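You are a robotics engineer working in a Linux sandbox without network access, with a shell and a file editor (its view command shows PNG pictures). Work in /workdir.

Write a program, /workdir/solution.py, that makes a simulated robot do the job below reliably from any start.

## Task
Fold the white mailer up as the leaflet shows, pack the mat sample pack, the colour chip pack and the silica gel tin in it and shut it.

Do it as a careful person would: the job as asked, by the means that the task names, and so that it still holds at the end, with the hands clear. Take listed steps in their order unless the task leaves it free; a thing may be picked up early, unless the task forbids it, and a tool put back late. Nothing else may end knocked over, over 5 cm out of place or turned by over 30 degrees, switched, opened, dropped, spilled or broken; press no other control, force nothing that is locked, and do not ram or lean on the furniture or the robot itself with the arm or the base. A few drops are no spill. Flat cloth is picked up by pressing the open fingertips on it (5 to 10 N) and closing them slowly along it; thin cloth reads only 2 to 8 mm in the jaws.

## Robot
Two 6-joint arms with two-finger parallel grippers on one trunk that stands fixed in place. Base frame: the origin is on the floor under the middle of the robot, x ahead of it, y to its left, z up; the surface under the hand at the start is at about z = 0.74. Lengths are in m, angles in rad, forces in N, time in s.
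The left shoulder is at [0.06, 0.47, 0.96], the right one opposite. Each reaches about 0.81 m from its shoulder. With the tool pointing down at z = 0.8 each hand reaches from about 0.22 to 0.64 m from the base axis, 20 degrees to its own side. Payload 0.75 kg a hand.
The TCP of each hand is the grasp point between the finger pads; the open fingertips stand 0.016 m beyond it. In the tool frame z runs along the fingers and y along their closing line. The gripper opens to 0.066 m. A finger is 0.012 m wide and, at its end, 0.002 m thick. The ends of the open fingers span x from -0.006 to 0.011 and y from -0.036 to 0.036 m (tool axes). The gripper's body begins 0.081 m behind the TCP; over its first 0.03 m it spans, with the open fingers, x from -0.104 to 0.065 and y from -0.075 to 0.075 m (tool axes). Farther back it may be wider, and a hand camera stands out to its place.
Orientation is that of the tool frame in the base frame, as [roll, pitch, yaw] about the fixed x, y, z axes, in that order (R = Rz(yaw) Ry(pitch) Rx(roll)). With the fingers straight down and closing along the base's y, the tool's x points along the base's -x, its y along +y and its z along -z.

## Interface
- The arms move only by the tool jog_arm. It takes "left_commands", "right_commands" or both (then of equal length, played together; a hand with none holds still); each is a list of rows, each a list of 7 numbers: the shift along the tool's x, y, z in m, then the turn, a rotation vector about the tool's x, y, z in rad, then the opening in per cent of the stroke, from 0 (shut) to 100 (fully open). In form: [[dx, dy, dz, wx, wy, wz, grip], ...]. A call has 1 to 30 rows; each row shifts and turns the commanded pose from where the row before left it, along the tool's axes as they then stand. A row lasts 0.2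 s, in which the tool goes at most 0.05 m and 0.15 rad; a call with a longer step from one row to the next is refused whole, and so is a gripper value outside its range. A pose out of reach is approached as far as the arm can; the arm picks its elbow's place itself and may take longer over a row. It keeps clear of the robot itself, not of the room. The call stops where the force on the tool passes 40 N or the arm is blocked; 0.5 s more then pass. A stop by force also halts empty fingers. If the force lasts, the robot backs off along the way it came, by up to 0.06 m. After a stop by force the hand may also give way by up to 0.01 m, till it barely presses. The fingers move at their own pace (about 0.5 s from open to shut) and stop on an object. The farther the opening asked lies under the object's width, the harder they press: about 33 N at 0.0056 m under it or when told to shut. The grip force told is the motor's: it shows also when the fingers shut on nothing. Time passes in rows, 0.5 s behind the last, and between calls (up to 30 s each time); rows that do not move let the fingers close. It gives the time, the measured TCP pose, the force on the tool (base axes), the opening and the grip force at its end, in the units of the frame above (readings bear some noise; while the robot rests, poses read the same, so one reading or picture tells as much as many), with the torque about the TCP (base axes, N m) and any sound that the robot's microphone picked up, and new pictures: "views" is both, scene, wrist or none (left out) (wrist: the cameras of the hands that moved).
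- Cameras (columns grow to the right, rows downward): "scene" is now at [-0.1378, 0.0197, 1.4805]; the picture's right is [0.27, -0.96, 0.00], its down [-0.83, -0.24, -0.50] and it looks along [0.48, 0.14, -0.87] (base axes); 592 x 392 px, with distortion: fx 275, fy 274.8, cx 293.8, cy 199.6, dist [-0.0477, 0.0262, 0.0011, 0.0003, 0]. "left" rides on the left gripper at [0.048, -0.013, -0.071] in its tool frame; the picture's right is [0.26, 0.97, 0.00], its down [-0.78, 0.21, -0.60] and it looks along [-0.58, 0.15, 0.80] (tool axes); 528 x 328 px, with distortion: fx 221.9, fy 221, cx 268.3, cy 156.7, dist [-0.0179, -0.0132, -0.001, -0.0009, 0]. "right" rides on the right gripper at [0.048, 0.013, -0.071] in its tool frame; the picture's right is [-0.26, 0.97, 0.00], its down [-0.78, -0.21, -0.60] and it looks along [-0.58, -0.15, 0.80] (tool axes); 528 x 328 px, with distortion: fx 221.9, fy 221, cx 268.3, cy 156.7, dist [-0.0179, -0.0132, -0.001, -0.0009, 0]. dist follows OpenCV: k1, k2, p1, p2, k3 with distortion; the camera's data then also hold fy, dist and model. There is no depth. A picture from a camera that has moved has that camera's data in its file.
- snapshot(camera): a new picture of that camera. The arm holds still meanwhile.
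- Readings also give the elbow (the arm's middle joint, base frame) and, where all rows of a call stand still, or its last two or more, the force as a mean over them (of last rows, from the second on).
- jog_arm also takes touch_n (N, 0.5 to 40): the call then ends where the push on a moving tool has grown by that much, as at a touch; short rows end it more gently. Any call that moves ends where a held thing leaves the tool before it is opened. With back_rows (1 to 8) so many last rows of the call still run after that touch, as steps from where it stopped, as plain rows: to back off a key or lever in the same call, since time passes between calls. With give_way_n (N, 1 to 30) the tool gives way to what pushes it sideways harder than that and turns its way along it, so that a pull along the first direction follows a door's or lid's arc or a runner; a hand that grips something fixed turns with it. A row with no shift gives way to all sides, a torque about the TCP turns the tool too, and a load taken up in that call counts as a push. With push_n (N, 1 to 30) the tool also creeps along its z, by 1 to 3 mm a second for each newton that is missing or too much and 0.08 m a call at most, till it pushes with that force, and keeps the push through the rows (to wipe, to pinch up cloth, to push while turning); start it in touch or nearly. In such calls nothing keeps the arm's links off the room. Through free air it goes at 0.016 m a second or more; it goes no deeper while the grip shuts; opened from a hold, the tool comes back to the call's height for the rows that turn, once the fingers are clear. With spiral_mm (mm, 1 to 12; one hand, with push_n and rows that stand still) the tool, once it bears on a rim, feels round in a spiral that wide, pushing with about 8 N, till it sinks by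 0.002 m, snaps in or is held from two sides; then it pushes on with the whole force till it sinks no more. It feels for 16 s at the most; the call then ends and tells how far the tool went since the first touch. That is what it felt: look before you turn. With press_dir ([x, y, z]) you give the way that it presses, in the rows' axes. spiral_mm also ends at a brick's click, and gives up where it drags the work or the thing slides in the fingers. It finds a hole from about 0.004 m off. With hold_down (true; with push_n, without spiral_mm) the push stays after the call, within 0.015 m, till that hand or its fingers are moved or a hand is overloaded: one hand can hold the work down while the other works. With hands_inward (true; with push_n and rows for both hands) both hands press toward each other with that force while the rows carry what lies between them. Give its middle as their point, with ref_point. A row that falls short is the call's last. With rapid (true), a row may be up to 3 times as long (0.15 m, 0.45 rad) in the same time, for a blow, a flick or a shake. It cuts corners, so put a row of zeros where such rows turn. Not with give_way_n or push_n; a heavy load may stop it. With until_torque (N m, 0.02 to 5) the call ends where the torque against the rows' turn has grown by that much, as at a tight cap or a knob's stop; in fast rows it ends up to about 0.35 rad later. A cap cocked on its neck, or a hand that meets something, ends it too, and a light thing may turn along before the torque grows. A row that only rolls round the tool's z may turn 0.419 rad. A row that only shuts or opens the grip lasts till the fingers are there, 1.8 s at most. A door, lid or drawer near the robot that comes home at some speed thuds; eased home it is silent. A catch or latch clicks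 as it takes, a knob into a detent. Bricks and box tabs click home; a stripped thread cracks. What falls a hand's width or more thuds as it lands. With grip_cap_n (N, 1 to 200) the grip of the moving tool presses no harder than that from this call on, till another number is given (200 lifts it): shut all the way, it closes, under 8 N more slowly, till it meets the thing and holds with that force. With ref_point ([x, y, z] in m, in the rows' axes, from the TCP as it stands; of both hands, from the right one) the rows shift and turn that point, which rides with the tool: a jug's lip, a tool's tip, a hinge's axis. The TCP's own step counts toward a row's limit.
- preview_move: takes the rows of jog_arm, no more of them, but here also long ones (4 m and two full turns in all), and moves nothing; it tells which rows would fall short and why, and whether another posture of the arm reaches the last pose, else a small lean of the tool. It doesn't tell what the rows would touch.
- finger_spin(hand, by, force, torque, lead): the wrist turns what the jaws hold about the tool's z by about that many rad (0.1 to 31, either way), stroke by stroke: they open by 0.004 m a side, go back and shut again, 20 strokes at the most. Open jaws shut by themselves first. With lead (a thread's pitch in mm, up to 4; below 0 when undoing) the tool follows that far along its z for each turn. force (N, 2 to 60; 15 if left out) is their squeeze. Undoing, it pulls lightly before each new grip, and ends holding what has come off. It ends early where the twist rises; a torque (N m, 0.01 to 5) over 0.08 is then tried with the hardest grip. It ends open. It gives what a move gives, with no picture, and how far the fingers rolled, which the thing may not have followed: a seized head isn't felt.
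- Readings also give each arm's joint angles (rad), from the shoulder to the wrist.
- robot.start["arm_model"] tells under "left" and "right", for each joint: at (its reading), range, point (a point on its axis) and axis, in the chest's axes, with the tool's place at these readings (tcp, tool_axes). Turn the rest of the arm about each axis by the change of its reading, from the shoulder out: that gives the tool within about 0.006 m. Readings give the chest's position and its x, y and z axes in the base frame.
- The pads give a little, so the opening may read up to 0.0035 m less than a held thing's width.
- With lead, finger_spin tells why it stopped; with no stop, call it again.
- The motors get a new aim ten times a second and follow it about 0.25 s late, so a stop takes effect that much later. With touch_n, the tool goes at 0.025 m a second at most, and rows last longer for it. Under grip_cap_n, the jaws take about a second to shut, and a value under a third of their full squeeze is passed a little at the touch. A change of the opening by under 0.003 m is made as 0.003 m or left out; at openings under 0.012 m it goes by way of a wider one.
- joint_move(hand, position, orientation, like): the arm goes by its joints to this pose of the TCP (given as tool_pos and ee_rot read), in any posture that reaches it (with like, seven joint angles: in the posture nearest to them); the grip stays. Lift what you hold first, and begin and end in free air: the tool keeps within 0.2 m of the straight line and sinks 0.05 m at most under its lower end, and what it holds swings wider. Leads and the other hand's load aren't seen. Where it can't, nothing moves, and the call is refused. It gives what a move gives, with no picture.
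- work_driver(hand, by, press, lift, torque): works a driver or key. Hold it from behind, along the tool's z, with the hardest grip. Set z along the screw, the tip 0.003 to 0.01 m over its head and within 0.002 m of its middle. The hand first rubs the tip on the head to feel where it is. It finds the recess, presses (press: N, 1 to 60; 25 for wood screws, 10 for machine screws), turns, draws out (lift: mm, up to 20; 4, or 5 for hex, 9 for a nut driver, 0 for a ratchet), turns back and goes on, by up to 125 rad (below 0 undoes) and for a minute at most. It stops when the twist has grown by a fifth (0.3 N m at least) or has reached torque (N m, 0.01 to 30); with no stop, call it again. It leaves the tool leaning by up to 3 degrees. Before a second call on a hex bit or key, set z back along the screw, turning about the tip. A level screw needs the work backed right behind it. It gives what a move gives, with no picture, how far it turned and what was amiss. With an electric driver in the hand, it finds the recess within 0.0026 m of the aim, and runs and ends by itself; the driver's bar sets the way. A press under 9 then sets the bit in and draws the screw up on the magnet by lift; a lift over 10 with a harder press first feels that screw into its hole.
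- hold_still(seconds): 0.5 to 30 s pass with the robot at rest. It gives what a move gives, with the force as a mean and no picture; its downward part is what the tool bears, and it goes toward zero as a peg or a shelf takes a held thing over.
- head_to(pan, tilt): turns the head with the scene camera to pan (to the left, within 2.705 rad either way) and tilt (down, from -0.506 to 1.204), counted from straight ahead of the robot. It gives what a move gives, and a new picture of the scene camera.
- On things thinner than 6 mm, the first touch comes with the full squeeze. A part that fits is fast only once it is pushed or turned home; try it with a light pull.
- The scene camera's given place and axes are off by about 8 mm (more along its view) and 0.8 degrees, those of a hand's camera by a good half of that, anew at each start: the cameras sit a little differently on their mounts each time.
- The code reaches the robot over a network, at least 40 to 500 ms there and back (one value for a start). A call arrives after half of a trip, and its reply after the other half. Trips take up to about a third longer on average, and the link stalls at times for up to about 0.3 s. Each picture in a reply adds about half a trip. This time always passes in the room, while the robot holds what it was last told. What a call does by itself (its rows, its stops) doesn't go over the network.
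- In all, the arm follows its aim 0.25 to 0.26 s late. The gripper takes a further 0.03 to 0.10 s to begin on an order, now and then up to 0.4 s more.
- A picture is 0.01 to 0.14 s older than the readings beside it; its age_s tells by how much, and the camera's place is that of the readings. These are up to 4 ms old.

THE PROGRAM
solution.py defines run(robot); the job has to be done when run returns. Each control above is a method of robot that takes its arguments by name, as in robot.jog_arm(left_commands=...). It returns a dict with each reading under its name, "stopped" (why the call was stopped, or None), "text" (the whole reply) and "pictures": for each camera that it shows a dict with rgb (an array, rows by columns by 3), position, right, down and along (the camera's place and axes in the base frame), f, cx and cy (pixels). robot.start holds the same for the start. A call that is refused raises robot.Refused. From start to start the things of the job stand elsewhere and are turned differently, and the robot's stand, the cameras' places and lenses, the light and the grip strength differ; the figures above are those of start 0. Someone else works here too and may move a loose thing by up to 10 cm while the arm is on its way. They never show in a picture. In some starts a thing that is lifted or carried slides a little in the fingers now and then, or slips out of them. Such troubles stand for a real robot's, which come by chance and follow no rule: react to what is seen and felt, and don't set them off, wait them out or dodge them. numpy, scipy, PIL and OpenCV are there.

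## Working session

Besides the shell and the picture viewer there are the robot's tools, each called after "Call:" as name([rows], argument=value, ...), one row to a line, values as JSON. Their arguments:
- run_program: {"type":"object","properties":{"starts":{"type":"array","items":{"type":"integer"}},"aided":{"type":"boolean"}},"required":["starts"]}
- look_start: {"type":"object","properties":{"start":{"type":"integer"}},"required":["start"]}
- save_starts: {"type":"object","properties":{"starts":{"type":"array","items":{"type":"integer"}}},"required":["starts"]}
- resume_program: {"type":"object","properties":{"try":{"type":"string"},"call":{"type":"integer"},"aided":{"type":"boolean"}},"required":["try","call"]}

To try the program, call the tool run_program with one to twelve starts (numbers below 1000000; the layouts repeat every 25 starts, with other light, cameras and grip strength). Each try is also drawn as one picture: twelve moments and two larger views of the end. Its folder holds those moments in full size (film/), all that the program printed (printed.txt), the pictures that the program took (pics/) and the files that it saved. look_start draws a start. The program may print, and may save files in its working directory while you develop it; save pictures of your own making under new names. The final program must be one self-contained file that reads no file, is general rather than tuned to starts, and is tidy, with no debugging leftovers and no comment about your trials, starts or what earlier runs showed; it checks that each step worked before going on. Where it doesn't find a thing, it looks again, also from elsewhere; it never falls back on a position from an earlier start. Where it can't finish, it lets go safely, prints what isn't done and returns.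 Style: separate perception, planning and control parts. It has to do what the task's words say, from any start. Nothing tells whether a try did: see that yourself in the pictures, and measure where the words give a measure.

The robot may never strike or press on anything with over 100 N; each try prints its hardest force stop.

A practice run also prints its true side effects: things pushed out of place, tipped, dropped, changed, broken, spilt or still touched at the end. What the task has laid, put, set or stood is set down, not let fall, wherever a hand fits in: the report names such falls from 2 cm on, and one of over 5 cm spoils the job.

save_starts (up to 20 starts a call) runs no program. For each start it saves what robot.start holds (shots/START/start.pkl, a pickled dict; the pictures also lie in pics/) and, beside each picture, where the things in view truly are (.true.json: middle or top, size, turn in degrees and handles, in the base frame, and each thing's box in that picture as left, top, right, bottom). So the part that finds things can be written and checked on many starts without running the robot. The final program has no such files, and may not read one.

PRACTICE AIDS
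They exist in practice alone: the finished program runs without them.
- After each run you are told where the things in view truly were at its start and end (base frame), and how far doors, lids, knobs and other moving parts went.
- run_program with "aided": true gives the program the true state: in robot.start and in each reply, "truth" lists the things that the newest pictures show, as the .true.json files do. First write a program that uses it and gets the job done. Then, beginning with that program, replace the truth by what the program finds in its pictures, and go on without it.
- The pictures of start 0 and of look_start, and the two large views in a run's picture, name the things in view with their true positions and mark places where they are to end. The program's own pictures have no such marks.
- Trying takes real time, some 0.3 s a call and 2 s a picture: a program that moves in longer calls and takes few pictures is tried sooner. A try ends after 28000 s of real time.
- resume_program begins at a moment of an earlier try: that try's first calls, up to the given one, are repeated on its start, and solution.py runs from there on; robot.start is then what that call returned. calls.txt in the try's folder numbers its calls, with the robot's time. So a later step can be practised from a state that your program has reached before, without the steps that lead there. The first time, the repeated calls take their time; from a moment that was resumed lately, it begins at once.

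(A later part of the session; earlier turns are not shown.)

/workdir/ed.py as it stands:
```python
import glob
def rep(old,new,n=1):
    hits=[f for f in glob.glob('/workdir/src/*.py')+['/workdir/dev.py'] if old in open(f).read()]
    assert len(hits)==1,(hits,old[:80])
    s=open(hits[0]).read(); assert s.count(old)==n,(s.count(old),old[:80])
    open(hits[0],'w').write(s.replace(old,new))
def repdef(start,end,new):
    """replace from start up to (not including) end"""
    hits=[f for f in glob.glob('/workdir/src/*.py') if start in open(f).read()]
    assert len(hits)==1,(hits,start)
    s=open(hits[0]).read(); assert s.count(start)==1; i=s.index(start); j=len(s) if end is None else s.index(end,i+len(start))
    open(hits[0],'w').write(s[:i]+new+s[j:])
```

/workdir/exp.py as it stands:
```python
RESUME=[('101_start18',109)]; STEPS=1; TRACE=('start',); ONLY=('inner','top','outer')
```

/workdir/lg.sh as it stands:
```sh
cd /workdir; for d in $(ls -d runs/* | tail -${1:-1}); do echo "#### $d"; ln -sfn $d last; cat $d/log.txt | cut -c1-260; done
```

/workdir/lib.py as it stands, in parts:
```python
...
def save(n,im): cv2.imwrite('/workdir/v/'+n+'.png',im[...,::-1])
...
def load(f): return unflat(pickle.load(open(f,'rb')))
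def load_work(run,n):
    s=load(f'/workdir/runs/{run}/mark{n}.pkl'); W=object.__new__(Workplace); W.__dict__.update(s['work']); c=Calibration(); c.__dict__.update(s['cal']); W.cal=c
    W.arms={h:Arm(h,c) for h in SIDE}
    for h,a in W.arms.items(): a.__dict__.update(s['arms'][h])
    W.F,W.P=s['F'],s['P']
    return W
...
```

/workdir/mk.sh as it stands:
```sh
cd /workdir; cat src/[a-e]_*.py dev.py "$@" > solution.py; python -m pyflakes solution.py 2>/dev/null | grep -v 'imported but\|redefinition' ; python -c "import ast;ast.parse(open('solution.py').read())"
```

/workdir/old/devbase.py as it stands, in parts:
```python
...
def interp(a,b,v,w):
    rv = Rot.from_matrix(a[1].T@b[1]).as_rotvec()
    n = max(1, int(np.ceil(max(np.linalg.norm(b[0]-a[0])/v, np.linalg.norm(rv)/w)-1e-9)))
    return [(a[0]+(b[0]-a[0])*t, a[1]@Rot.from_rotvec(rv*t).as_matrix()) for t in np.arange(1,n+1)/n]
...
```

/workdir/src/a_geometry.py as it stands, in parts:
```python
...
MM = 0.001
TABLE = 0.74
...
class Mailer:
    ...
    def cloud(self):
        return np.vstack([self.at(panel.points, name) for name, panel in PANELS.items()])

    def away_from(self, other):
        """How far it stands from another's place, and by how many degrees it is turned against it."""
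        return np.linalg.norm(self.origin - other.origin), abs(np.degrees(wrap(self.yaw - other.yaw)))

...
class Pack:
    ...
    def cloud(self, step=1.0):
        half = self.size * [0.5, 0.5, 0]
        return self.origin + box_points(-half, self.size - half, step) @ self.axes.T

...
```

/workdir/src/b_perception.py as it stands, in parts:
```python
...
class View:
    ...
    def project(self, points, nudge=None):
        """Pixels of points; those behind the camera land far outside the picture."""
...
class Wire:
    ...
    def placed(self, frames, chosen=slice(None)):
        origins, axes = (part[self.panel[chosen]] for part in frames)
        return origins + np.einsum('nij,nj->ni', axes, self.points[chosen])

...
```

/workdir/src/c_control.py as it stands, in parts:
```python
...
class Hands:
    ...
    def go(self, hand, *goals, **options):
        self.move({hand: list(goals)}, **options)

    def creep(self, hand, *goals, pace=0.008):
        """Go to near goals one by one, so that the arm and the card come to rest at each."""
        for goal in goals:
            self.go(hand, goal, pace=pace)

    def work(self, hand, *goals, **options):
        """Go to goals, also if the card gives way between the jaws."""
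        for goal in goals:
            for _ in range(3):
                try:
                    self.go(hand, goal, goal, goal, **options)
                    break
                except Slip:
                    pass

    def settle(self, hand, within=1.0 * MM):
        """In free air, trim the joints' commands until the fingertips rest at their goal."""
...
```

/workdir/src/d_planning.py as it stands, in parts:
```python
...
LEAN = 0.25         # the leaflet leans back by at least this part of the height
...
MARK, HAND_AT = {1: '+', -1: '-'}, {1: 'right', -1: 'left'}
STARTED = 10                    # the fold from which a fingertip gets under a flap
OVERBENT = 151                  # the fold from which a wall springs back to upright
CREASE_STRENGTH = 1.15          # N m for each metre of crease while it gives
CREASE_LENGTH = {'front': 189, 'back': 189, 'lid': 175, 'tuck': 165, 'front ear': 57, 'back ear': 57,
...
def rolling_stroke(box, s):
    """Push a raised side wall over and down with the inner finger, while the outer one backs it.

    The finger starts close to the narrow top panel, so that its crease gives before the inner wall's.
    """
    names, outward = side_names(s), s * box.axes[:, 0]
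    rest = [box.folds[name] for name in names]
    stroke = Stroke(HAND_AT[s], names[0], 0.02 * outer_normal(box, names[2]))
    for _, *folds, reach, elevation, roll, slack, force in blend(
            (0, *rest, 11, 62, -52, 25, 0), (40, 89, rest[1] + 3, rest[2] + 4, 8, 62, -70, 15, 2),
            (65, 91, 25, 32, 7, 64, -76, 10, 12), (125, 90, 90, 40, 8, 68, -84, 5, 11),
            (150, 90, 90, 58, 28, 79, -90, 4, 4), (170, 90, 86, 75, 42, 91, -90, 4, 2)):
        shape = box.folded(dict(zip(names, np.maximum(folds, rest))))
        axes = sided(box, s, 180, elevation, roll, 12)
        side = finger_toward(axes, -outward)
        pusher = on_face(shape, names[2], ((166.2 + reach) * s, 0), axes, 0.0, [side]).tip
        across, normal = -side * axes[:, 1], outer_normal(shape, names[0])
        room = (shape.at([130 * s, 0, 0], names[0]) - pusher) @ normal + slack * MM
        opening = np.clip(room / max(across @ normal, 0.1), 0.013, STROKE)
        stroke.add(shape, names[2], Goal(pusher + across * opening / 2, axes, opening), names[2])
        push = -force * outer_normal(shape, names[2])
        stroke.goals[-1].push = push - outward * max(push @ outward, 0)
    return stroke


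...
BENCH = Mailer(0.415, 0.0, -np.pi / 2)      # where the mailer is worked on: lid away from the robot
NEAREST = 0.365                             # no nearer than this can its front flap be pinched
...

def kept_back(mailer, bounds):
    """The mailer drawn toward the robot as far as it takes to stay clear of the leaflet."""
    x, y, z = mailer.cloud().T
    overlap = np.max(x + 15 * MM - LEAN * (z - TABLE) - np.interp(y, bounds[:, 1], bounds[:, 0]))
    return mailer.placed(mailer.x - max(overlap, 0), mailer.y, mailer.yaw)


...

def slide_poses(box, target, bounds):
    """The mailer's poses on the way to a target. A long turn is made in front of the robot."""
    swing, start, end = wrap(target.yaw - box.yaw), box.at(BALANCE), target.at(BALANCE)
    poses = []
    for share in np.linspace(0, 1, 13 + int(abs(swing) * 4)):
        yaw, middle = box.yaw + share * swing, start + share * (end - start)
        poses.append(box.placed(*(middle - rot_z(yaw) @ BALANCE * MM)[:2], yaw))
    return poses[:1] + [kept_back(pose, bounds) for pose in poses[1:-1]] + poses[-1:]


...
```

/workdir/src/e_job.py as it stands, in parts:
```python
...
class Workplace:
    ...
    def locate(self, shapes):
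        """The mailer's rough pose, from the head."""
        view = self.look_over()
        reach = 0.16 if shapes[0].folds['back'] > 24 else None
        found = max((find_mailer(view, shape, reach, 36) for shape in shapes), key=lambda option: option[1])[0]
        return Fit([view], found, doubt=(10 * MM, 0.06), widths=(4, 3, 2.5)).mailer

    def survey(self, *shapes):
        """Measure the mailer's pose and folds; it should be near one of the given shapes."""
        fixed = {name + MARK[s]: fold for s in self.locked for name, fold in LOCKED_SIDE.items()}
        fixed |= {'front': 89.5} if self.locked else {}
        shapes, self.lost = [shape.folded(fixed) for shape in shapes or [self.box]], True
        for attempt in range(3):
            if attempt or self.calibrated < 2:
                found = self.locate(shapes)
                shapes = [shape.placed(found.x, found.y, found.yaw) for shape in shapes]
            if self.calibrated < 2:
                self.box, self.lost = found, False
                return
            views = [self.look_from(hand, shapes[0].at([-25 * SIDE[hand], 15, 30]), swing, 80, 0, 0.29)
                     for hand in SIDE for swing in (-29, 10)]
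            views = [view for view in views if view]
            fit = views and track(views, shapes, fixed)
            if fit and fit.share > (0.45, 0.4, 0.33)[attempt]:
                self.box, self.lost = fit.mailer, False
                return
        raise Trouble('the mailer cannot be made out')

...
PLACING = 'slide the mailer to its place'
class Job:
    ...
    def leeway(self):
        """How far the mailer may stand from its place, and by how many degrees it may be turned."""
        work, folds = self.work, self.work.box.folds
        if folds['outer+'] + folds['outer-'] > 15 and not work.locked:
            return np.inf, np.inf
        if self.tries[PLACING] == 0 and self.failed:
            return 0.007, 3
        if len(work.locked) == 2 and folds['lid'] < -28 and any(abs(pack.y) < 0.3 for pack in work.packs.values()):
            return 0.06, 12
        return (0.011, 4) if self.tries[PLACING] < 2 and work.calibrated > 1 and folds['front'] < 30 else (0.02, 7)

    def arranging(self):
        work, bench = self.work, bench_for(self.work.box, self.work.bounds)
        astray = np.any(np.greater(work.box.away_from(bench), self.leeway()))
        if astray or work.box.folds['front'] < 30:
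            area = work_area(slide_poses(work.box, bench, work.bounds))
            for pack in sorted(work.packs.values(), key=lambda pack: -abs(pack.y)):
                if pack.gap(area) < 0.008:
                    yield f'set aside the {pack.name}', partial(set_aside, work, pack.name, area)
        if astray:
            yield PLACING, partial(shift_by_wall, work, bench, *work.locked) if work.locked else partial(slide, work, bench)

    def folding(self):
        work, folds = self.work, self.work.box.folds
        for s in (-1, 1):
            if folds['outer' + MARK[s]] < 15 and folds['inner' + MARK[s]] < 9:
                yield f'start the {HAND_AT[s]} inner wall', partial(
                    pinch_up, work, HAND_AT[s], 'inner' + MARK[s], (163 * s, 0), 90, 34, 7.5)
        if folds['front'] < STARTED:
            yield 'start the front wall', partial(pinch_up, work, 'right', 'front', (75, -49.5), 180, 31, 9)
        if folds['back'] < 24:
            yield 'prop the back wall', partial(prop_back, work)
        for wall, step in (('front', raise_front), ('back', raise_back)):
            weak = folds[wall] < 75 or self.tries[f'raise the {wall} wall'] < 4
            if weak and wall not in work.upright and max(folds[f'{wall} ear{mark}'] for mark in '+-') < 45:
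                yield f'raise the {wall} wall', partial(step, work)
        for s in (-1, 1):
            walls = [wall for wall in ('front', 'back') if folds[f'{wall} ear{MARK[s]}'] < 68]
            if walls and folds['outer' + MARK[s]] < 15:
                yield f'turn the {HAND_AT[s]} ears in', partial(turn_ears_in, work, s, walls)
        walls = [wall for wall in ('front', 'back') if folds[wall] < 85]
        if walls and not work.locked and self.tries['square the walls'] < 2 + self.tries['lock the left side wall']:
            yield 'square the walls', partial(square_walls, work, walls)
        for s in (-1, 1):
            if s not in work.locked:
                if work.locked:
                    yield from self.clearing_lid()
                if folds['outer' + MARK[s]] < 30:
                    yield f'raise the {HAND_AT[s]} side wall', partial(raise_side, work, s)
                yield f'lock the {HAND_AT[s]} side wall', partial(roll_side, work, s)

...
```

```bash
cd /workdir; python - <<'E'
from ed import *
rep("(0, *rest, 11, 62, -52, 25, 0), (40, 89, rest[1] + 3, rest[2] + 4, 8, 62, -70, 15, 2),\n            (65, 91, 25, 32, 7, 64, -76, 10, 12)","(0, *rest, 11, 68, -48, 25, 0), (40, 89, rest[1] + 3, rest[2] + 4, 8, 65, -68, 15, 2),\n            (65, 91, 25, 32, 7, 65, -76, 10, 12)")
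rep('''        for goal in goals:
            self.go(hand, goal, pace=pace)

    def work(self, hand, *goals, **options):
        """Go to goals, also if the card gives way between the jaws."""
        for goal in goals:
            for _ in range(3):
                try:
                    self.go(hand, goal, goal, goal, **options)
                    break
                except Slip:
                    pass
''','''        for goal in goals:
            self.persist(hand, goal, pace=pace)

    def work(self, hand, *goals, **options):
        """Go to goals and stay at each for a moment, so that the jaws get there too."""
        for goal in goals:
            self.persist(hand, goal, goal, goal, **options)

    def persist(self, hand, *goals, **options):
        """Go to goals, also if the card gives way between the jaws."""
        for _ in range(3):
            with suppress(Slip):
                return self.go(hand, *goals, **options)
''')
E
grep -h "bend lid back\|shut lid\|bend tuck\|turn wings\|set lid\|press lid" runs/101_start{11,14,17}/log.txt runs/093_start{1,3,8,9}/log.txt | cut -c1-200
echo "RESUME=[('101_start10',259)]; STEPS=1; TRACE=('prop',); ONLY=('back','lid','front')" > exp.py; sh mk.sh exp.py
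```

```text
853 bend lid back 47s:  [423,-1,-90,t0] B=87 BE+=83 F=88 FE+=83 i+=15 lid=-35 w+=5 | d(-0,3,0)  546/996
1106 set lid upright 38s:  [425,-8,-91,t0] B=91 F=89 w+=5 | d(1,2,-1)  453/895
1133 turn wings in 45s:  [422,-7,-92,t0] B=91 F=90 lid=40 w+=88 w-=88 | d(2,1,0)  452/799
1161 bend tuck flap 39s:  [422,-8,-92,t0] B=91 F=90 lid=42 tuck=53 w+=88 w-=88 | d(1,1,1)  528/760
1189 shut lid 53s:  [422,-10,-91,t0] B=91 F=89 lid=90 tuck=89 w+=89 w-=89 | d(-0,3,-0) i+:93 476/769
1238 press lid home 20s:  [421,-10,-91,t0] B=91 F=89 lid=91 tuck=88 w+=89 w-=89 | d(1,2,-0) i+:93 295/516
860 bend lid back 42s:  [420,-7,-92,t0] B=87 BE+=84 F=88 FE+=82 i+=16 lid=-36 w+=5 | d(0,-2,0) i-:93 653/1021
1064 set lid upright 36s:  [426,-16,-92,t0] B=90 F=89 w+=5 | d(2,-2,-0) i+:93 i-:93 536/915
1116 turn wings in 44s:  [417,1,-92,t0] B=90 F=90 lid=39 w+=88 w-=88 | d(2,-3,0) i+:93 i-:93 595/992
1146 bend tuck flap 36s:  [418,-1,-92,t0] B=91 F=90 lid=35 tuck=53 w+=87 w-=87 | d(2,-2,-0) i+:93 i-:93 601/886
1175 shut lid 27s:  [425,-4,-93,t0] B=90 F=90 lid=21 tuck=61 w+=78 w-=80 | d(-5,1,1) lid:35 w+:88 i+:93 w-:89 i-:93
859 bend lid back 44s:  [423,-9,-91,t0] B=87 BE+=83 F=88 FE+=79 i+=16 lid=-36 w+=6 | d(-7,3,1) i-:93 631/1001
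1069 set lid upright 39s:  [429,-12,-91,t0] B=90 F=89 w+=6 | d(-4,3,0) i-:93 516/889
1097 turn wings in 45s:  [432,-10,-91,t0] B=90 F=90 lid=39 w+=88 w-=88 | d(-6,4,0) i-:93 554/996
1124 bend tuck flap 39s:  [431,-10,-91,t0] B=91 F=90 lid=42 tuck=52 w+=88 w-=88 | d(-6,4,1) i-:93 550/831
1155 shut lid 55s:  [430,-11,-90,t0] B=91 F=89 lid=71 tuck=102 w+=88 w-=88 | d(-5,4,-0) i-:93 467/660
1206 shut lid 53s:  [445,-16,-83,t0] B=91 F=89 lid=92 tuck=88 w+=89 w-=89 | d(-6,4,0) lid:98 i-:93 562/748
1325 press lid home 18s:  [426,9,-94,t0] B=91 F=89 lid=92 tuck=88 w+=88 w-=88 | d(-5,5,0) lid:85 339/491
1338 press lid home 18s:  [426,9,-94,t0] B=91 F=89 lid=92 tuck=88 w+=88 w-=88 | d(-4,5,0)  340/474
674 bend lid back 44s:  [423,1,-91,t0] B=89 F=89 lid=-36 w+=5 | d(-6,-3,-0) i+:93 547/961
776 set lid upright 40s:  [421,-4,-91,t0] B=90 F=89 w+=5 | d(-4,-4,-1) i+:93 488/895
805 turn wings in 44s:  [421,-3,-91,t0] B=90 F=90 lid=37 w+=87 w-=87 | d(-1,-5,-1) i+:93 483/919
834 bend tuck flap 37s:  [421,-4,-91,t0] B=91 F=90 lid=40 tuck=53 w+=88 w-=88 | d(-4,-4,-0) i+:93 561/785
862 shut lid 41s:  [422,-5,-91,t0] B=91 F=90 lid=69 tuck=104 w+=88 w-=88 | d(-2,-4,-1) i+:93 461/694
889 shut lid 38s:  [432,-11,-85,t0] B=91 F=89 lid=91 tuck=89 w+=89 w-=89 | d(-4,-4,-1) lid:83 w+:84 i+:93 499/743
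914 press lid home 17s:  [432,-11,-85,t0] B=91 F=89 lid=91 tuck=88 w+=89 w-=89 | d(-4,-4,-1) w+:81 i+:93 362/483
806 bend lid back 37s:  [430,-9,-93,t0] B=89 F=90 lid=-34 w+=4 | d(2,0,-1) w+:-2 i-:93 549/941
909 set lid upright 38s:  [429,-10,-94,t0] B=91 F=89 w+=4 | d(0,-0,-1) i-:93 469/910
935 turn wings in 42s:  [426,-8,-94,t0] B=91 F=90 lid=40 w+=88 w-=88 | d(1,-0,-1) i-:93 529/929
964 bend tuck flap 40s:  [426,-9,-94,t0] B=91 F=90 lid=42 tuck=53 w+=88 w-=88 | d(0,-1,-1) i-:93 587/811
992 shut lid 43s:  [426,-10,-94,t0] B=91 F=89 lid=88 tuck=92 w+=89 w-=89 | d(1,-0,-1) lid:83 w+:84 i-:93 504/724
1019 press lid home 19s:  [425,-11,-94,t0] B=91 F=89 lid=92 tuck=88 w+=89 w-=89 | d(1,-0,-1) lid:96 w+:84 i-:93 358/497
618 bend lid back 60s:  [422,0,-90,t0] B=89 F=89 lid=-36 w+=6 | d(-0,-4,-0) i+:93 541/946
717 set lid upright 36s:  [420,-4,-90,t0] B=90 F=89 w+=6 | d(0,-4,-0) i+:93 513/908
743 turn wings in 44s:  [419,-5,-89,t0] B=90 F=90 lid=41 w+=88 w-=88 | d(-0,-5,-1) i+:93 563/983
770 bend tuck flap 40s:  [419,-7,-89,t0] B=91 F=90 lid=41 tuck=53 w+=88 w-=88 | d(-0,-4,-1) i+:93 626/898
798 shut lid 40s:  [419,-8,-89,t0] B=91 F=89 lid=91 tuck=88 w+=89 w-=89 | d(-1,-3,-1) lid:84 i+:93 416/733
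823 press lid home 18s:  [420,-6,-89,t0] B=91 F=89 lid=92 tuck=88 w+=89 w-=89 | d(1,-5,-1) i+:93 301/517
735 bend lid back 44s:  [436,-1,-91,t0] B=89 F=89 lid=-37 w+=5 | d(-7,-1,-0) i+:93 627/974
868 set lid upright 35s:  [426,-3,-91,t0] B=90 F=89 w+=5 | d(-7,-1,-1) i+:93 551/939
895 turn wings in 47s:  [423,-5,-92,t0] B=90 F=90 lid=38 w+=88 w-=87 | d(-5,-1,-1) i+:93 509/941
925 bend tuck flap 37s:  [422,-6,-92,t0] B=91 F=90 lid=40 tuck=54 w+=88 w-=88 | d(-6,-1,-1) i+:93 583/843
953 shut lid 42s:  [423,-7,-92,t0] B=91 F=90 lid=88 tuck=92 w+=89 w-=89 | d(-7,0,-1) i+:93 507/785
980 press lid home 21s:  [423,-7,-92,t0] B=91 F=89 lid=92 tuck=88 w+=89 w-=89 | d(-8,0,-1) i+:93 338/557
```

Call:
resume_program(try="101_start10", call=259, aided=true)

```text
start 10: the program ran to its end; ended at 530 s after 40 calls; force stops 0; side effects: none; picture: runs/103_start10/film.png
truly, at the start (base frame, m): white mailer middle [0.311, -0.034, 0.741], turned -94.0 degrees; mat sample pack middle [0.466, -0.268, 0.748], turned -172.0 degrees; white mailer inside top [0.315, -0.034, 0.743], turned -94.0 degrees; colour chip pack middle [0.396, 0.365, 0.748], turned 145.0 degrees; silica gel tin middle [0.528, 0.152, 0.748], turned -104.0 degrees; white mailer left inner wall middle [0.326, 0.162, 0.741], turned to 0.0 degrees (shut 90.0, open 0.0); white mailer left wall top middle [0.323, 0.129, 0.741], turned to 0.0 degrees (shut 90.0, open 0.0); white mailer left outer wall middle [0.321, 0.095, 0.741], turned to -0.0 degrees (shut 90.0, open 0.0); white mailer left back ear middle [0.401, 0.078, 0.741], turned to 0.0 degrees (shut 90.0, open 0.0); white mailer right back ear middle [0.383, -0.158, 0.741], turned to 0.0 degrees (shut 90.0, open 0.0); white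 mailer right outer wall middle [0.301, -0.162, 0.741], turned to -0.0 degrees (shut 90.0, open 0.0); white mailer back wall middle [0.394, -0.04, 0.741], turned to -0.0 degrees (shut 90.0, open 0.0); white mailer right wall top middle [0.298, -0.196, 0.741], turned to 0.0 degrees (shut 90.0, open 0.0); white mailer left front ear middle [0.238, 0.09, 0.741], turned to -0.0 degrees (shut 90.0, open 0.0); white mailer right front ear middle [0.22, -0.145, 0.741], turned to -0.0 degrees (shut 90.0, open 0.0); white mailer left lid wing middle [0.483, 0.063, 0.741], turned to 0.0 degrees (shut 90.0, open 0.0)
truly, at the end (base frame, m): white mailer middle [0.37, 0.007, 0.741], turned -90.0 degrees; mat sample pack middle [0.429, -0.371, 0.748], turned -180.0 degrees; white mailer inside top [0.374, 0.007, 0.743], turned -90.0 degrees; colour chip pack middle [0.396, 0.365, 0.748], turned 145.0 degrees; silica gel tin middle [0.493, 0.367, 0.748], turned -177.0 degrees; white mailer right front ear middle [0.288, -0.11, 0.746], turned to 0.0 degrees (shut 90.0, open 0.0); white mailer left front ear middle [0.289, 0.125, 0.746], turned to 0.0 degrees (shut 90.0, open 0.0); white mailer front wall middle [0.288, 0.008, 0.746], turned to 9.1 degrees (shut 90.0, open 0.0); white mailer right outer wall middle [0.37, -0.122, 0.742], turned to 0.0 degrees (shut 90.0, open 0.0); white mailer left outer wall middle [0.37, 0.136, 0.742], turned to 0.1 degrees (shut 90.0, open 0.0); white mailer right wall top middle [0.369, -0.156, 0.742], turned to 0.1 degrees (shut 90.0, open 0.0); white mailer left wall top middle [0.37, 0.17, 0.742], turned to 0.2 degrees (shut 90.0, open 0.0); white mailer right inner wall middle [0.369, -0.187, 0.75], turned to 17.1 degrees (shut 90.0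, open 0.0); white mailer left inner wall middle [0.37, 0.202, 0.75], turned to 16.3 degrees (shut 90.0, open 0.0); white mailer right back ear middle [0.451, -0.111, 0.742], turned to 0.0 degrees (shut 90.0, open 0.0); white mailer left back ear middle [0.452, 0.125, 0.742], turned to 0.1 degrees (shut 90.0, open 0.0)
truly, parts that move: white mailer left inner wall turns from 90 (shut) to 0 (open) degrees: 0 at the start, 0 to 35.5 on the way, 16.3 at the end; white mailer left wall top turns from 90 (shut) to 0 (open) degrees: 0 at the start, -0.8 to 2.5 on the way, 0.2 at the end; white mailer left outer wall turns from 90 (shut) to 0 (open) degrees: -0 at the start, -0.2 to 0.1 on the way, 0.1 at the end; white mailer left back ear turns from 90 (shut) to 0 (open) degrees: 0 at the start, 0 to 0.1 on the way, 0.1 at the end; white mailer right back ear turns from 90 (shut) to 0 (open) degrees: 0 at the start, 0 to 0 on the way, 0 at the end; white mailer right outer wall turns from 90 (shut) to 0 (open) degrees: -0 at the start, -0.1 to 0.1 on the way, 0 at the end; white mailer back wall turns from 90 (shut) to 0 (open) degrees: -0 at the start, -2.7 to -0 on the way, 0 at the end; white mailer right wall top turns from 90 (shut) to 0 (open) degrees: 0 at the start, -0.5 to 1.3 on the way, 0.1 at the end
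```

```bash
cd /workdir; sh lg.sh 1; grep "start front\|prop" runs/101_start10/log.txt | cut -c1-200
```

```text
#### runs/103_start10
    . 262 hold:1647 l e[1 2 1] F[1 1 2] o0.0 g19.6 [369,7,-90,t0] F=16
    . 263 hold:1648 l e[0 0 2] F[-3 -2 4] o0.0 g19.1 [369,7,-90,t3] B=-3 F=4
    . 264 hold:1649 l e[0 0 0] F[-1 -1 4] o0.0 g19.7 [369,7,-90,t3] B=-3 F=4
    . 265 hold:1649 l e[0 0 -1] F[0 0 4] o0.0 g19.5 [369,7,-90,t3] B=-3 F=3
    . 267 reach:2094 r e[0 0 1] F[1 -2 2] o66.0 g0.1 [369,7,-90,t3] B~-3 F=3
    . 268 reach:2096 r e[0 -1 1] F[3 -3 2] o66.0 g0.0 [369,7,-90,t3] B=-3 F=3
    . 269 release:1654 l e[-1 0 -2] F[-1 -1 -2] o0.0 g19.5 [370,7,-90,t0] F=9
    . 271 hold:1647 l e[-1 1 2] F[1 0 2] o0.0 g19.7 [370,7,-90,t0] F=9
    . 272 hold:1648 l e[-1 -1 1] F[-1 0 2] o0.0 g19.6 [370,7,-90,t0] F=9
    . 273 hold:1649 l e[0 1 -1] F[5 3 6] o0.0 g19.4 [370,7,-90,t0] F=9
    . 274 hold:1649 l e[0 0 0] F[3 1 13] o0.0 g19.4 [370,7,-90,t0] F=9
    . 275 persist:1050 r e[0 0 0] F[1 -2 1] o66.0 g0.1 [370,7,-90,t0] F=9
    . 276 persist:1050 r e[-1 1 -1] F[-3 3 -4] o66.0 g0.0 [370,7,-90,t0] F=9
    . 277 persist:1050 r e[-1 -1 -1] F[-2 3 -3] o66.0 g0.1 [370,7,-90,t0] F=9
    . 278 persist:1050 r e[-2 0 0] F[0 0 -3] o66.0 g0.0 [370,7,-90,t0] F=9
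    . 279 persist:1050 r e[-4 -1 3] F[-1 0 -2] o66.0 g0.0 [370,7,-90,t0] F=9
    . 280 persist:1050 r e[-2 -2 0] F[-3 5 -4] o66.0 g0.0 [370,7,-90,t0] F=9
    . 281 persist:1050 r e[-3 -1 0] F[-2 3 -3] o66.0 g0.1 [370,7,-90,t0] F=9
    . 282 persist:1050 r e[-2 -2 0] F[-2 5 -2] o66.0 g0.2 [370,7,-90,t0] F=9
    . 283 persist:1050 r e[-2 -2 -1] F[-1 3 -3] o66.0 g0.0 [370,7,-90,t0] F=9
    . 284 persist:1050 r e[-3 -2 0] F[-3 4 -3] o66.0 g0.1 [370,7,-90,t0] F=9
    . 285 persist:1050 r e[-2 -3 -1] F[-2 5 -2] o66.0 g0.0 [370,7,-90,t0] F=9
    . 286 persist:1050 r e[-3 -2 -1] F[-2 5 -2] o66.0 g0.1 [370,7,-90,t0] F=9
    . 288 overbend:2104 r e[0 0 -1] F[-3 4 -2] o66.0 g0.0 [370,7,-90,t0] F=9
    . 289 release:1654 l e[-1 0 -1] F[0 0 -2] o0.0 g19.6 [370,7,-90,t0] F=9
    . 291 look_from:1679 l e[0 1 1] F[2 3 0] o65.5 g0.1 [370,7,-90,t0] F~9
259 prop back wall 36s:  [370,7,-90,t0] F=9 i+=17 i-=16 | d(1,-1,-0)  1029/1156
stop before start the front wall 299
calls 299 time 36 cpu 7
231 start front wall 28s:  [369,7,-90,t0] F=16 i+=17 i-=16 | d(2,-1,-0)  981/1134
259 prop back wall 44s:  [370,7,-90,t0] F=9 i+=17 i-=16 | d(2,-1,-0)  1022/1152
299 start front wall 28s:  [370,7,-90,t0] F=22 i+=17 i-=16 | d(2,-1,-0)  983/1128
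329 prop back wall 45s:  [370,8,-90,t0] F=10 i+=17 i-=16 | d(2,-1,-0)  1026/1154
369 start front wall 30s:  [370,8,-90,t0] F=23 i+=17 i-=16 | d(2,-1,-0)  978/1123
398 prop back wall 46s:  [371,8,-90,t0] F=10 i+=17 i-=16 | d(1,-1,-0)  1011/1155
438 start front wall 29s:  [371,8,-90,t0] F=23 i+=17 i-=16 | d(1,-1,-0)  985/1126
466 prop back wall 41s:  [371,8,-90,t0] F=10 i+=17 i-=16 | d(1,-1,-0)  1011/1157
506 start front wall 27s:  [371,8,-90,t0] F=24 i+=17 i-=16 | d(1,-0,-0)  978/1134
533 prop back wall 42s:  [371,9,-90,t0] F=10 i+=17 i-=16 | d(1,-1,0)  1011/1152
stop before prop the back wall 573
```

```bash
cd /workdir; ls runs/103_start10/film runs/103_start10/pics | head -30; grep -h "start front\|prop back" runs/101_start{0,11,14,15,17,19}/log.txt runs/093*/log.txt | cut -c1-120
```

```text
runs/103_start10/film:
00_0s.png
01_25s.png
02_47s.png
03_70s.png
04_96s.png
05_123s.png
06_156s.png
07_210s.png
08_270s.png
09_352s.png
10_442s.png
11_530s.png

runs/103_start10/pics:
300_right.json
300_right.png
336_left.json
336_left.png
338_left.json
338_left.png
341_right.json
341_right.png
343_right.json
343_right.png
205 start front wall 26s:  [416,1,-94,t0] F=15 i+=16 i-=17 | d(-2,3,0)  961/1099
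234 prop back wall 45s:  [413,6,-93,t0] B=42 F=13 i+=16 i-=17 w+=6 | d(-2,2,0) w+:0 719/878
265 start front wall 31s:  [380,-6,-90,t0] F=16 i+=16 i-=17 | d(1,2,0)  911/1162
293 prop back wall 49s:  [381,-3,-89,t0] B=42 F=13 i+=16 i-=17 w+=7 | d(0,2,0) w+:0 713/909
188 start front wall 26s:  [420,2,-91,t0] F=16 i+=16 i-=17 | d(2,-2,0)  947/1126
215 prop back wall 45s:  [419,5,-90,t0] B=41 F=13 i+=16 i-=17 w+=6 | d(2,-1,-0) w+:0 716/868
1219 prop back wall 18s:  [459,-61,-89,t0] B=87 F=89 lid=32 tuck=60 w+=84 w-=86 | d(-32,55,-5) B:20 lid:27 tuck:48 i+:93
191 start front wall 26s:  [415,0,-90,t0] F=16 i+=16 i-=17 | d(-1,2,-1)  981/1138
219 prop back wall 43s:  [416,3,-89,t0] B=42 F=13 i+=16 i-=17 w+=7 | d(-1,3,-0) w+:0 793/937
152 start front wall 31s:  [377,-2,-89,t0] F=16 i+=17 i-=17 | d(-5,3,-0) tuck:37 851/1067
219 prop back wall 49s:  [355,-3,-89,t0] B=43 F=13 i+=17 i-=17 w+=8 | d(-6,3,0)  797/955
130 start front wall 31s:  [401,6,-88,t0] F=15 i+=16 i-=17 | d(-1,-0,-0)  984/1157
159 prop back wall 42s:  [400,10,-87,t0] B=42 F=13 i+=16 i-=17 w+=6 | d(-1,0,-0) w+:0 778/906
196 start front wall 27s:  [399,-3,-88,t0] F=15 i+=16 i-=16 | d(-4,-4,-1)  952/1093
225 prop back wall 42s:  [398,-1,-88,t0] B=42 F=13 i+=16 i-=16 w+=6 | d(-4,-3,0) w+:0 743/883
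167 start front wall 26s:  [372,-33,-93,t0] F=15 i+=15 i-=16 | d(-5,4,0)  921/1132
215 prop back wall 43s:  [363,-28,-91,t0] B=40 F=13 i+=15 i-=16 w+=4 | d(-5,4,-0)  754/912
209 start front wall 27s:  [416,-1,-89,t0] F=15 i+=17 i-=16 | d(0,-1,-0)  999/1168
237 prop back wall 43s:  [417,4,-87,t0] B=43 F=12 i+=17 i-=16 w+=6 | d(1,-1,-1) w+:0 785/923
199 start front wall 26s:  [405,-1,-91,t0] F=16 i+=16 i-=16 | d(9,2,-1)  991/1152
227 prop back wall 44s:  [407,1,-91,t0] B=43 F=13 i+=16 i-=16 w+=8 | d(9,1,0)  786/897
149 start front wall 26s:  [415,6,-89,t0] F=15 i+=16 i-=16 | d(-0,-5,-0)  936/1135
177 prop back wall 37s:  [416,6,-88,t0] B=42 F=13 i+=16 i-=16 w+=7 | d(0,-4,0) w+:0 748/910
166 start front wall 29s:  [369,26,-91,t0] F=15 i+=17 i-=16 | d(-6,-1,-0)  946/1122
194 prop back wall 38s:  [372,28,-90,t0] B=42 F=13 i+=17 i-=16 w+=6 | d(-7,-1,-1) w+:0 788/916
```

View /workdir/runs/103_start10/film.png

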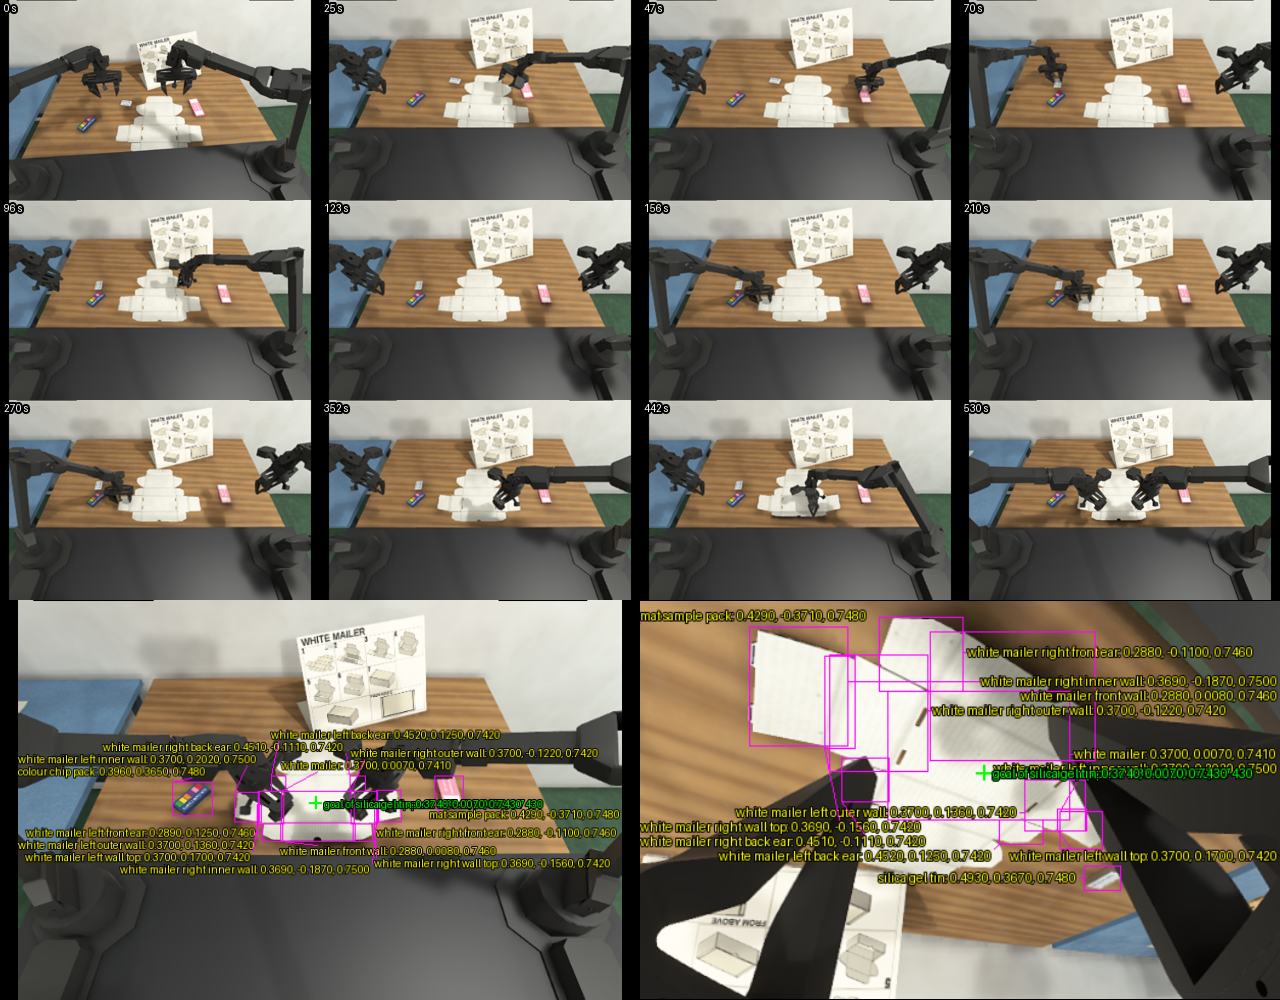

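```bash
cd /workdir; cat > t6.py <<'E'
from lib import *
W=load_work('101_start10',259); print(W.bounds[(abs(W.bounds[:,1])<.12)].round(3).tolist(), W.box.cloud()[:,0].max())
L=pickle.load(open('layouts.pkl','rb')); print(L[10])
v=W.overview; im=cv2.resize(v.rgb,None,fx=4,fy=4,interpolation=cv2.INTER_CUBIC)
for p in W.bounds:
    u=v.project(np.array([[*p,TABLE]]))
    u=(u[0] if isinstance(u,tuple) else u)[0]; cv2.circle(im,tuple(((u+.5)*4).astype(int).tolist()),2,(255,0,0),-1)
a=im[100:700,850:1650]
b=cv2.resize(cv2.imread('runs/103_start10/film/11_530s.png')[...,::-1],None,fx=4,fy=4,interpolation=cv2.INTER_CUBIC)[100:700,850:1650]
save('a',np.hstack([a,b]))
E
python t6.py; sed -n '/^def far_bounds/,/^def [a-z]/p' src/b_perception.py
```

```text
[[0.686, -0.12], [0.682, -0.108], [0.678, -0.096], [0.674, -0.084], [0.67, -0.072], [0.662, -0.06], [0.662, -0.048], [0.658, -0.036], [0.654, -0.024], [0.65, -0.012], [0.65, 0.0], [0.65, 0.012], [0.666, 0.024], [0.698, 0.036], [0.73, 0.048], [0.906, 0.06], [0.906, 0.072], [0.906, 0.084], [0.906, 0.096], [0.906, 0.108]] 0.6399358267463121
((0.311, -0.034, np.float64(-1.6406094968746698)), {'mat sample pack': (0.466, -0.268, np.float64(-3.001966313430247)), 'colour chip pack': (0.396, 0.365, np.float64(2.530727415391778)), 'silica gel tin': (0.528, 0.152, np.float64(-1.8151424220741028))})
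def far_bounds(view, mailer, packs):
    """The line, as rows of x and y, beyond which the table is not free: the leaflet stands there."""
    grid = table_grid(4 * MM, TABLE, np.array([0.97, 0.0]), 0.42)[:130, ::3]
    pale = (1 - view.wood) * (view.pale > 0.3) * (1 - silhouette(view, mailer, packs, 3))
    taken = view.sample(pale, view.project(grid)) > 0.5
    sums = np.cumsum(taken, 0)
    begins = taken[:-40] & (sums[4:-36] - sums[:-40] > 2) & (sums[40:] - sums[:-40] > 24)
    begins[-1] = True
    return np.c_[median_filter(grid[begins.argmax(0), 0, 0], 5), grid[0, :, 1]]


def bare(view, points, mailer, pack):
```

View /workdir/v/a.png

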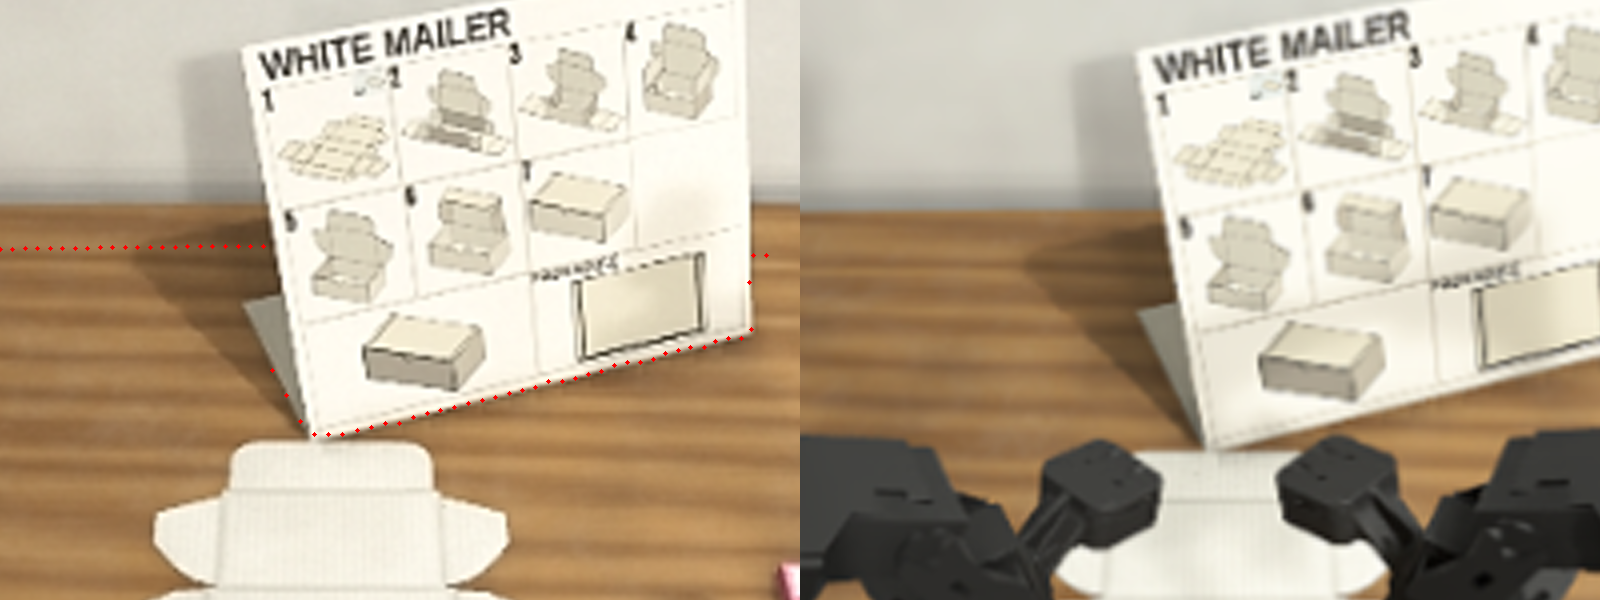

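```bash
cd /workdir; python - <<'E'
from ed import *
repdef('def kept_back','def slide_poses','''def leaflet_gap(mailer, bounds):
    """How far the mailer can go ahead before it meets the leaflet."""
    x, y, z = mailer.cloud().T
    return np.min(np.interp(y, bounds[:, 1], bounds[:, 0]) + LEAN * (z - TABLE) - x)


def kept_back(mailer, bounds, gap=15 * MM):
    """The mailer drawn toward the robot as far as it takes to stay clear of the leaflet."""
    return mailer.placed(mailer.x - max(gap - leaflet_gap(mailer, bounds), 0), mailer.y, mailer.yaw)


def bench_for(box, bounds, gap):
    """Where a mailer of this shape is to stand."""
    places = [kept_back(box.placed(BENCH.x, y, BENCH.yaw), bounds, gap) for y in (0.0, 0.025, -0.025)]
    place = next((place for place in places if place.x > NEAREST + 0.01), max(places, key=lambda place: place.x))
    return place.placed(max(place.x, NEAREST - 0.025 * (box.folds['front'] > STARTED)), place.y, place.yaw)


''')
rep('''        if folds['outer+'] + folds['outer-'] > 15 and not work.locked:
            return np.inf, np.inf
''','''        if folds['lid'] > 20 if work.locked else folds['outer+'] + folds['outer-'] > 15:
            return np.inf, np.inf           # it offers no hold by which to slide it
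''')
rep('''        work, bench = self.work, bench_for(self.work.box, self.work.bounds)
        astray = np.any(np.greater(work.box.away_from(bench), self.leeway()))
''','''        work, folds = self.work, self.work.box.folds
        lifting = folds['front'] > STARTED and folds['back'] < PROPPED      # the tuck flap may catch under the leaflet
        gap = (22 + 10 * self.tries['prop the back wall'] if lifting else 15) * MM
        bench = bench_for(work.box, work.bounds, gap)
        cramped = lifting and self.tries[PLACING] < 2 and leaflet_gap(work.box, work.bounds) < gap - 7 * MM
        astray = cramped or np.any(np.greater(work.box.away_from(bench), self.leeway()))
''')
rep("        if astray or work.box.folds['front'] < 30:","        if astray or folds['front'] < 30:")
rep("STARTED = 10                    # the fold from which a fingertip gets under a flap\n","STARTED = 10                    # the fold from which a fingertip gets under a flap\nPROPPED = 24                    # the back wall's fold from which the lid is clear of the table\n")
rep("reach = 0.16 if shapes[0].folds['back'] > 24 else None","reach = 0.16 if shapes[0].folds['back'] > PROPPED else None")
rep("        if folds['back'] < 24:\n","        if folds['back'] < PROPPED:\n")
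rep("        fixed |= {'front': 89.5} if self.locked else {}\n","        fixed |= dict([('front', 89.5), ('back', 90.5)][:len(self.locked)])\n")
rep('''    def folding(self):
        work, folds = self.work, self.work.box.folds
        for s in (-1, 1):
            if folds['outer' + MARK[s]] < 15 and folds['inner' + MARK[s]] < 9:
                yield f'start the {HAND_AT[s]} inner wall', partial(
                    pinch_up, work, HAND_AT[s], 'inner' + MARK[s], (163 * s, 0), 90, 34, 7.5)
        if folds['front'] < STARTED:
''','''    def folding(self):
        work, folds = self.work, self.work.box.folds
        for s in (-1, 1):
            if folds['outer' + MARK[s]] < 15 and folds['inner' + MARK[s]] < 9:
                yield f'start the {HAND_AT[s]} inner wall', partial(
                    pinch_up, work, HAND_AT[s], 'inner' + MARK[s], (163 * s, 0), 90, 34, 7.5)
        if not work.locked:
            yield from self.raising()
        yield from self.locking()

    def raising(self):
        work, folds = self.work, self.work.box.folds
        if folds['front'] < STARTED:
''')
rep('''                yield f'raise the {wall} wall', partial(step, work)
        for s in (-1, 1):
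''','''                yield f'raise the {wall} wall', partial(step, work)

    def locking(self):
        work, folds = self.work, self.work.box.folds
        for s in (-1, 1):
''')
E
echo "RESUME=[('101_start17',1155)]; STEPS=1; TRACE=('shut',); SPLIT=('shut_lid',); BOTH=False; PEEK='scene'; ONLY=('lid','tuck','front')" > exp.py; sh mk.sh exp.py
```

```text
(no output)
```

Call:
resume_program(try="101_start17", call=1155, aided=true)

```text
start 17: the program ran to its end; ended at 2240 s after 54 calls; force stops 0; side effects: none; picture: runs/104_start17/film.png
truly, at the start (base frame, m): white mailer middle [0.343, 0.16, 0.741], turned -74.0 degrees; mat sample pack middle [0.351, -0.203, 0.748], turned -24.0 degrees; white mailer inside top [0.347, 0.161, 0.743], turned -74.0 degrees; colour chip pack middle [0.501, 0.464, 0.748], turned -104.0 degrees; silica gel tin middle [0.612, 0.362, 0.748], turned -10.0 degrees; white mailer right front ear middle [0.297, 0.024, 0.741], turned to -0.0 degrees (shut 90.0, open 0.0); white mailer right outer wall middle [0.378, 0.036, 0.741], turned to -0.0 degrees (shut 90.0, open 0.0); white mailer right wall top middle [0.388, 0.003, 0.741], turned to 0.0 degrees (shut 90.0, open 0.0); white mailer right inner wall middle [0.397, -0.029, 0.741], turned to 0.0 degrees (shut 90.0, open 0.0); white mailer front wall middle [0.264, 0.137, 0.741], turned to -0.0 degrees (shut 90.0, open 0.0); white mailer left inner wall middle [0.29, 0.349, 0.741], turned to 0.0 degrees (shut 90.0, open 0.0); white mailer left wall top middle [0.299, 0.317, 0.741], turned to 0.0 degrees (shut 90.0, open 0.0); white mailer right back ear middle [0.454, 0.069, 0.741], turned to 0.0 degrees (shut 90.0, open 0.0); white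 mailer left outer wall middle [0.308, 0.284, 0.741], turned to -0.0 degrees (shut 90.0, open 0.0); white mailer left back ear middle [0.39, 0.296, 0.741], turned to 0.0 degrees (shut 90.0, open 0.0); white mailer left front ear middle [0.233, 0.251, 0.741], turned to -0.0 degrees (shut 90.0, open 0.0)
truly, at the end (base frame, m): white mailer left wall top middle [0.432, 0.082, 0.803], turned to 81.6 degrees (shut 90.0, open 0.0); white mailer right wall top middle [0.43, -0.108, 0.803], turned to 82.1 degrees (shut 90.0, open 0.0); white mailer left lid wing middle [0.432, 0.075, 0.78], turned to 88.9 degrees (shut 90.0, open 0.0); white mailer left outer wall middle [0.432, 0.086, 0.772], turned to 89.6 degrees (shut 90.0, open 0.0); white mailer left inner wall middle [0.432, 0.079, 0.774], turned to 97.7 degrees (shut 90.0, open 0.0); white mailer right front ear middle [0.4, -0.108, 0.771], turned to 89.5 degrees (shut 90.0, open 0.0); white mailer right lid wing middle [0.431, -0.1, 0.78], turned to 88.9 degrees (shut 90.0, open 0.0); white mailer tuck flap middle [0.381, -0.012, 0.774], turned to 90.2 degrees (shut 90.0, open 0.0); white mailer front wall middle [0.378, -0.012, 0.772], turned to 89.1 degrees (shut 90.0, open 0.0); white mailer right inner wall middle [0.43, -0.104, 0.773], turned to 97.2 degrees (shut 90.0, open 0.0); white mailer right outer wall middle [0.43, -0.111, 0.772], turned to 89.6 degrees (shut 90.0, open 0.0); white mailer lid middle [0.431, -0.013, 0.802], turned to 89.4 degrees (shut 90.0, open 0.0); white mailer back wall middle [0.483, -0.013, 0.772], turned to 91.2 degrees (shut 90.0, open 0.0); leaflet middle [0.742, 0.033, 0.873], turned -90.0 degrees
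truly, parts that move: white mailer right front ear turns from 90 (shut) to 0 (open) degrees: -0 at the start, -27.9 to 133.1 on the way, 89.5 at the end; white mailer right outer wall turns from 90 (shut) to 0 (open) degrees: -0 at the start, -0.1 to 90.4 on the way, 89.6 at the end; white mailer right wall top turns from 90 (shut) to 0 (open) degrees: 0 at the start, -0.2 to 98.7 on the way, 82.1 at the end; white mailer right inner wall turns from 90 (shut) to 0 (open) degrees: 0 at the start, 0 to 107.5 on the way, 97.2 at the end; white mailer front wall turns from 90 (shut) to 0 (open) degrees: -0 at the start, -0 to 146.8 on the way, 89.1 at the end; white mailer left inner wall turns from 90 (shut) to 0 (open) degrees: 0 at the start, 0 to 110.9 on the way, 97.7 at the end; white mailer left wall top turns from 90 (shut) to 0 (open) degrees: 0 at the start, -0.3 to 98 on the way, 81.6 at the end; white mailer right back ear turns from 90 (shut) to 0 (open) degrees: 0 at the start, -31.2 to 140.3 on the way, 89.5 at the end
```

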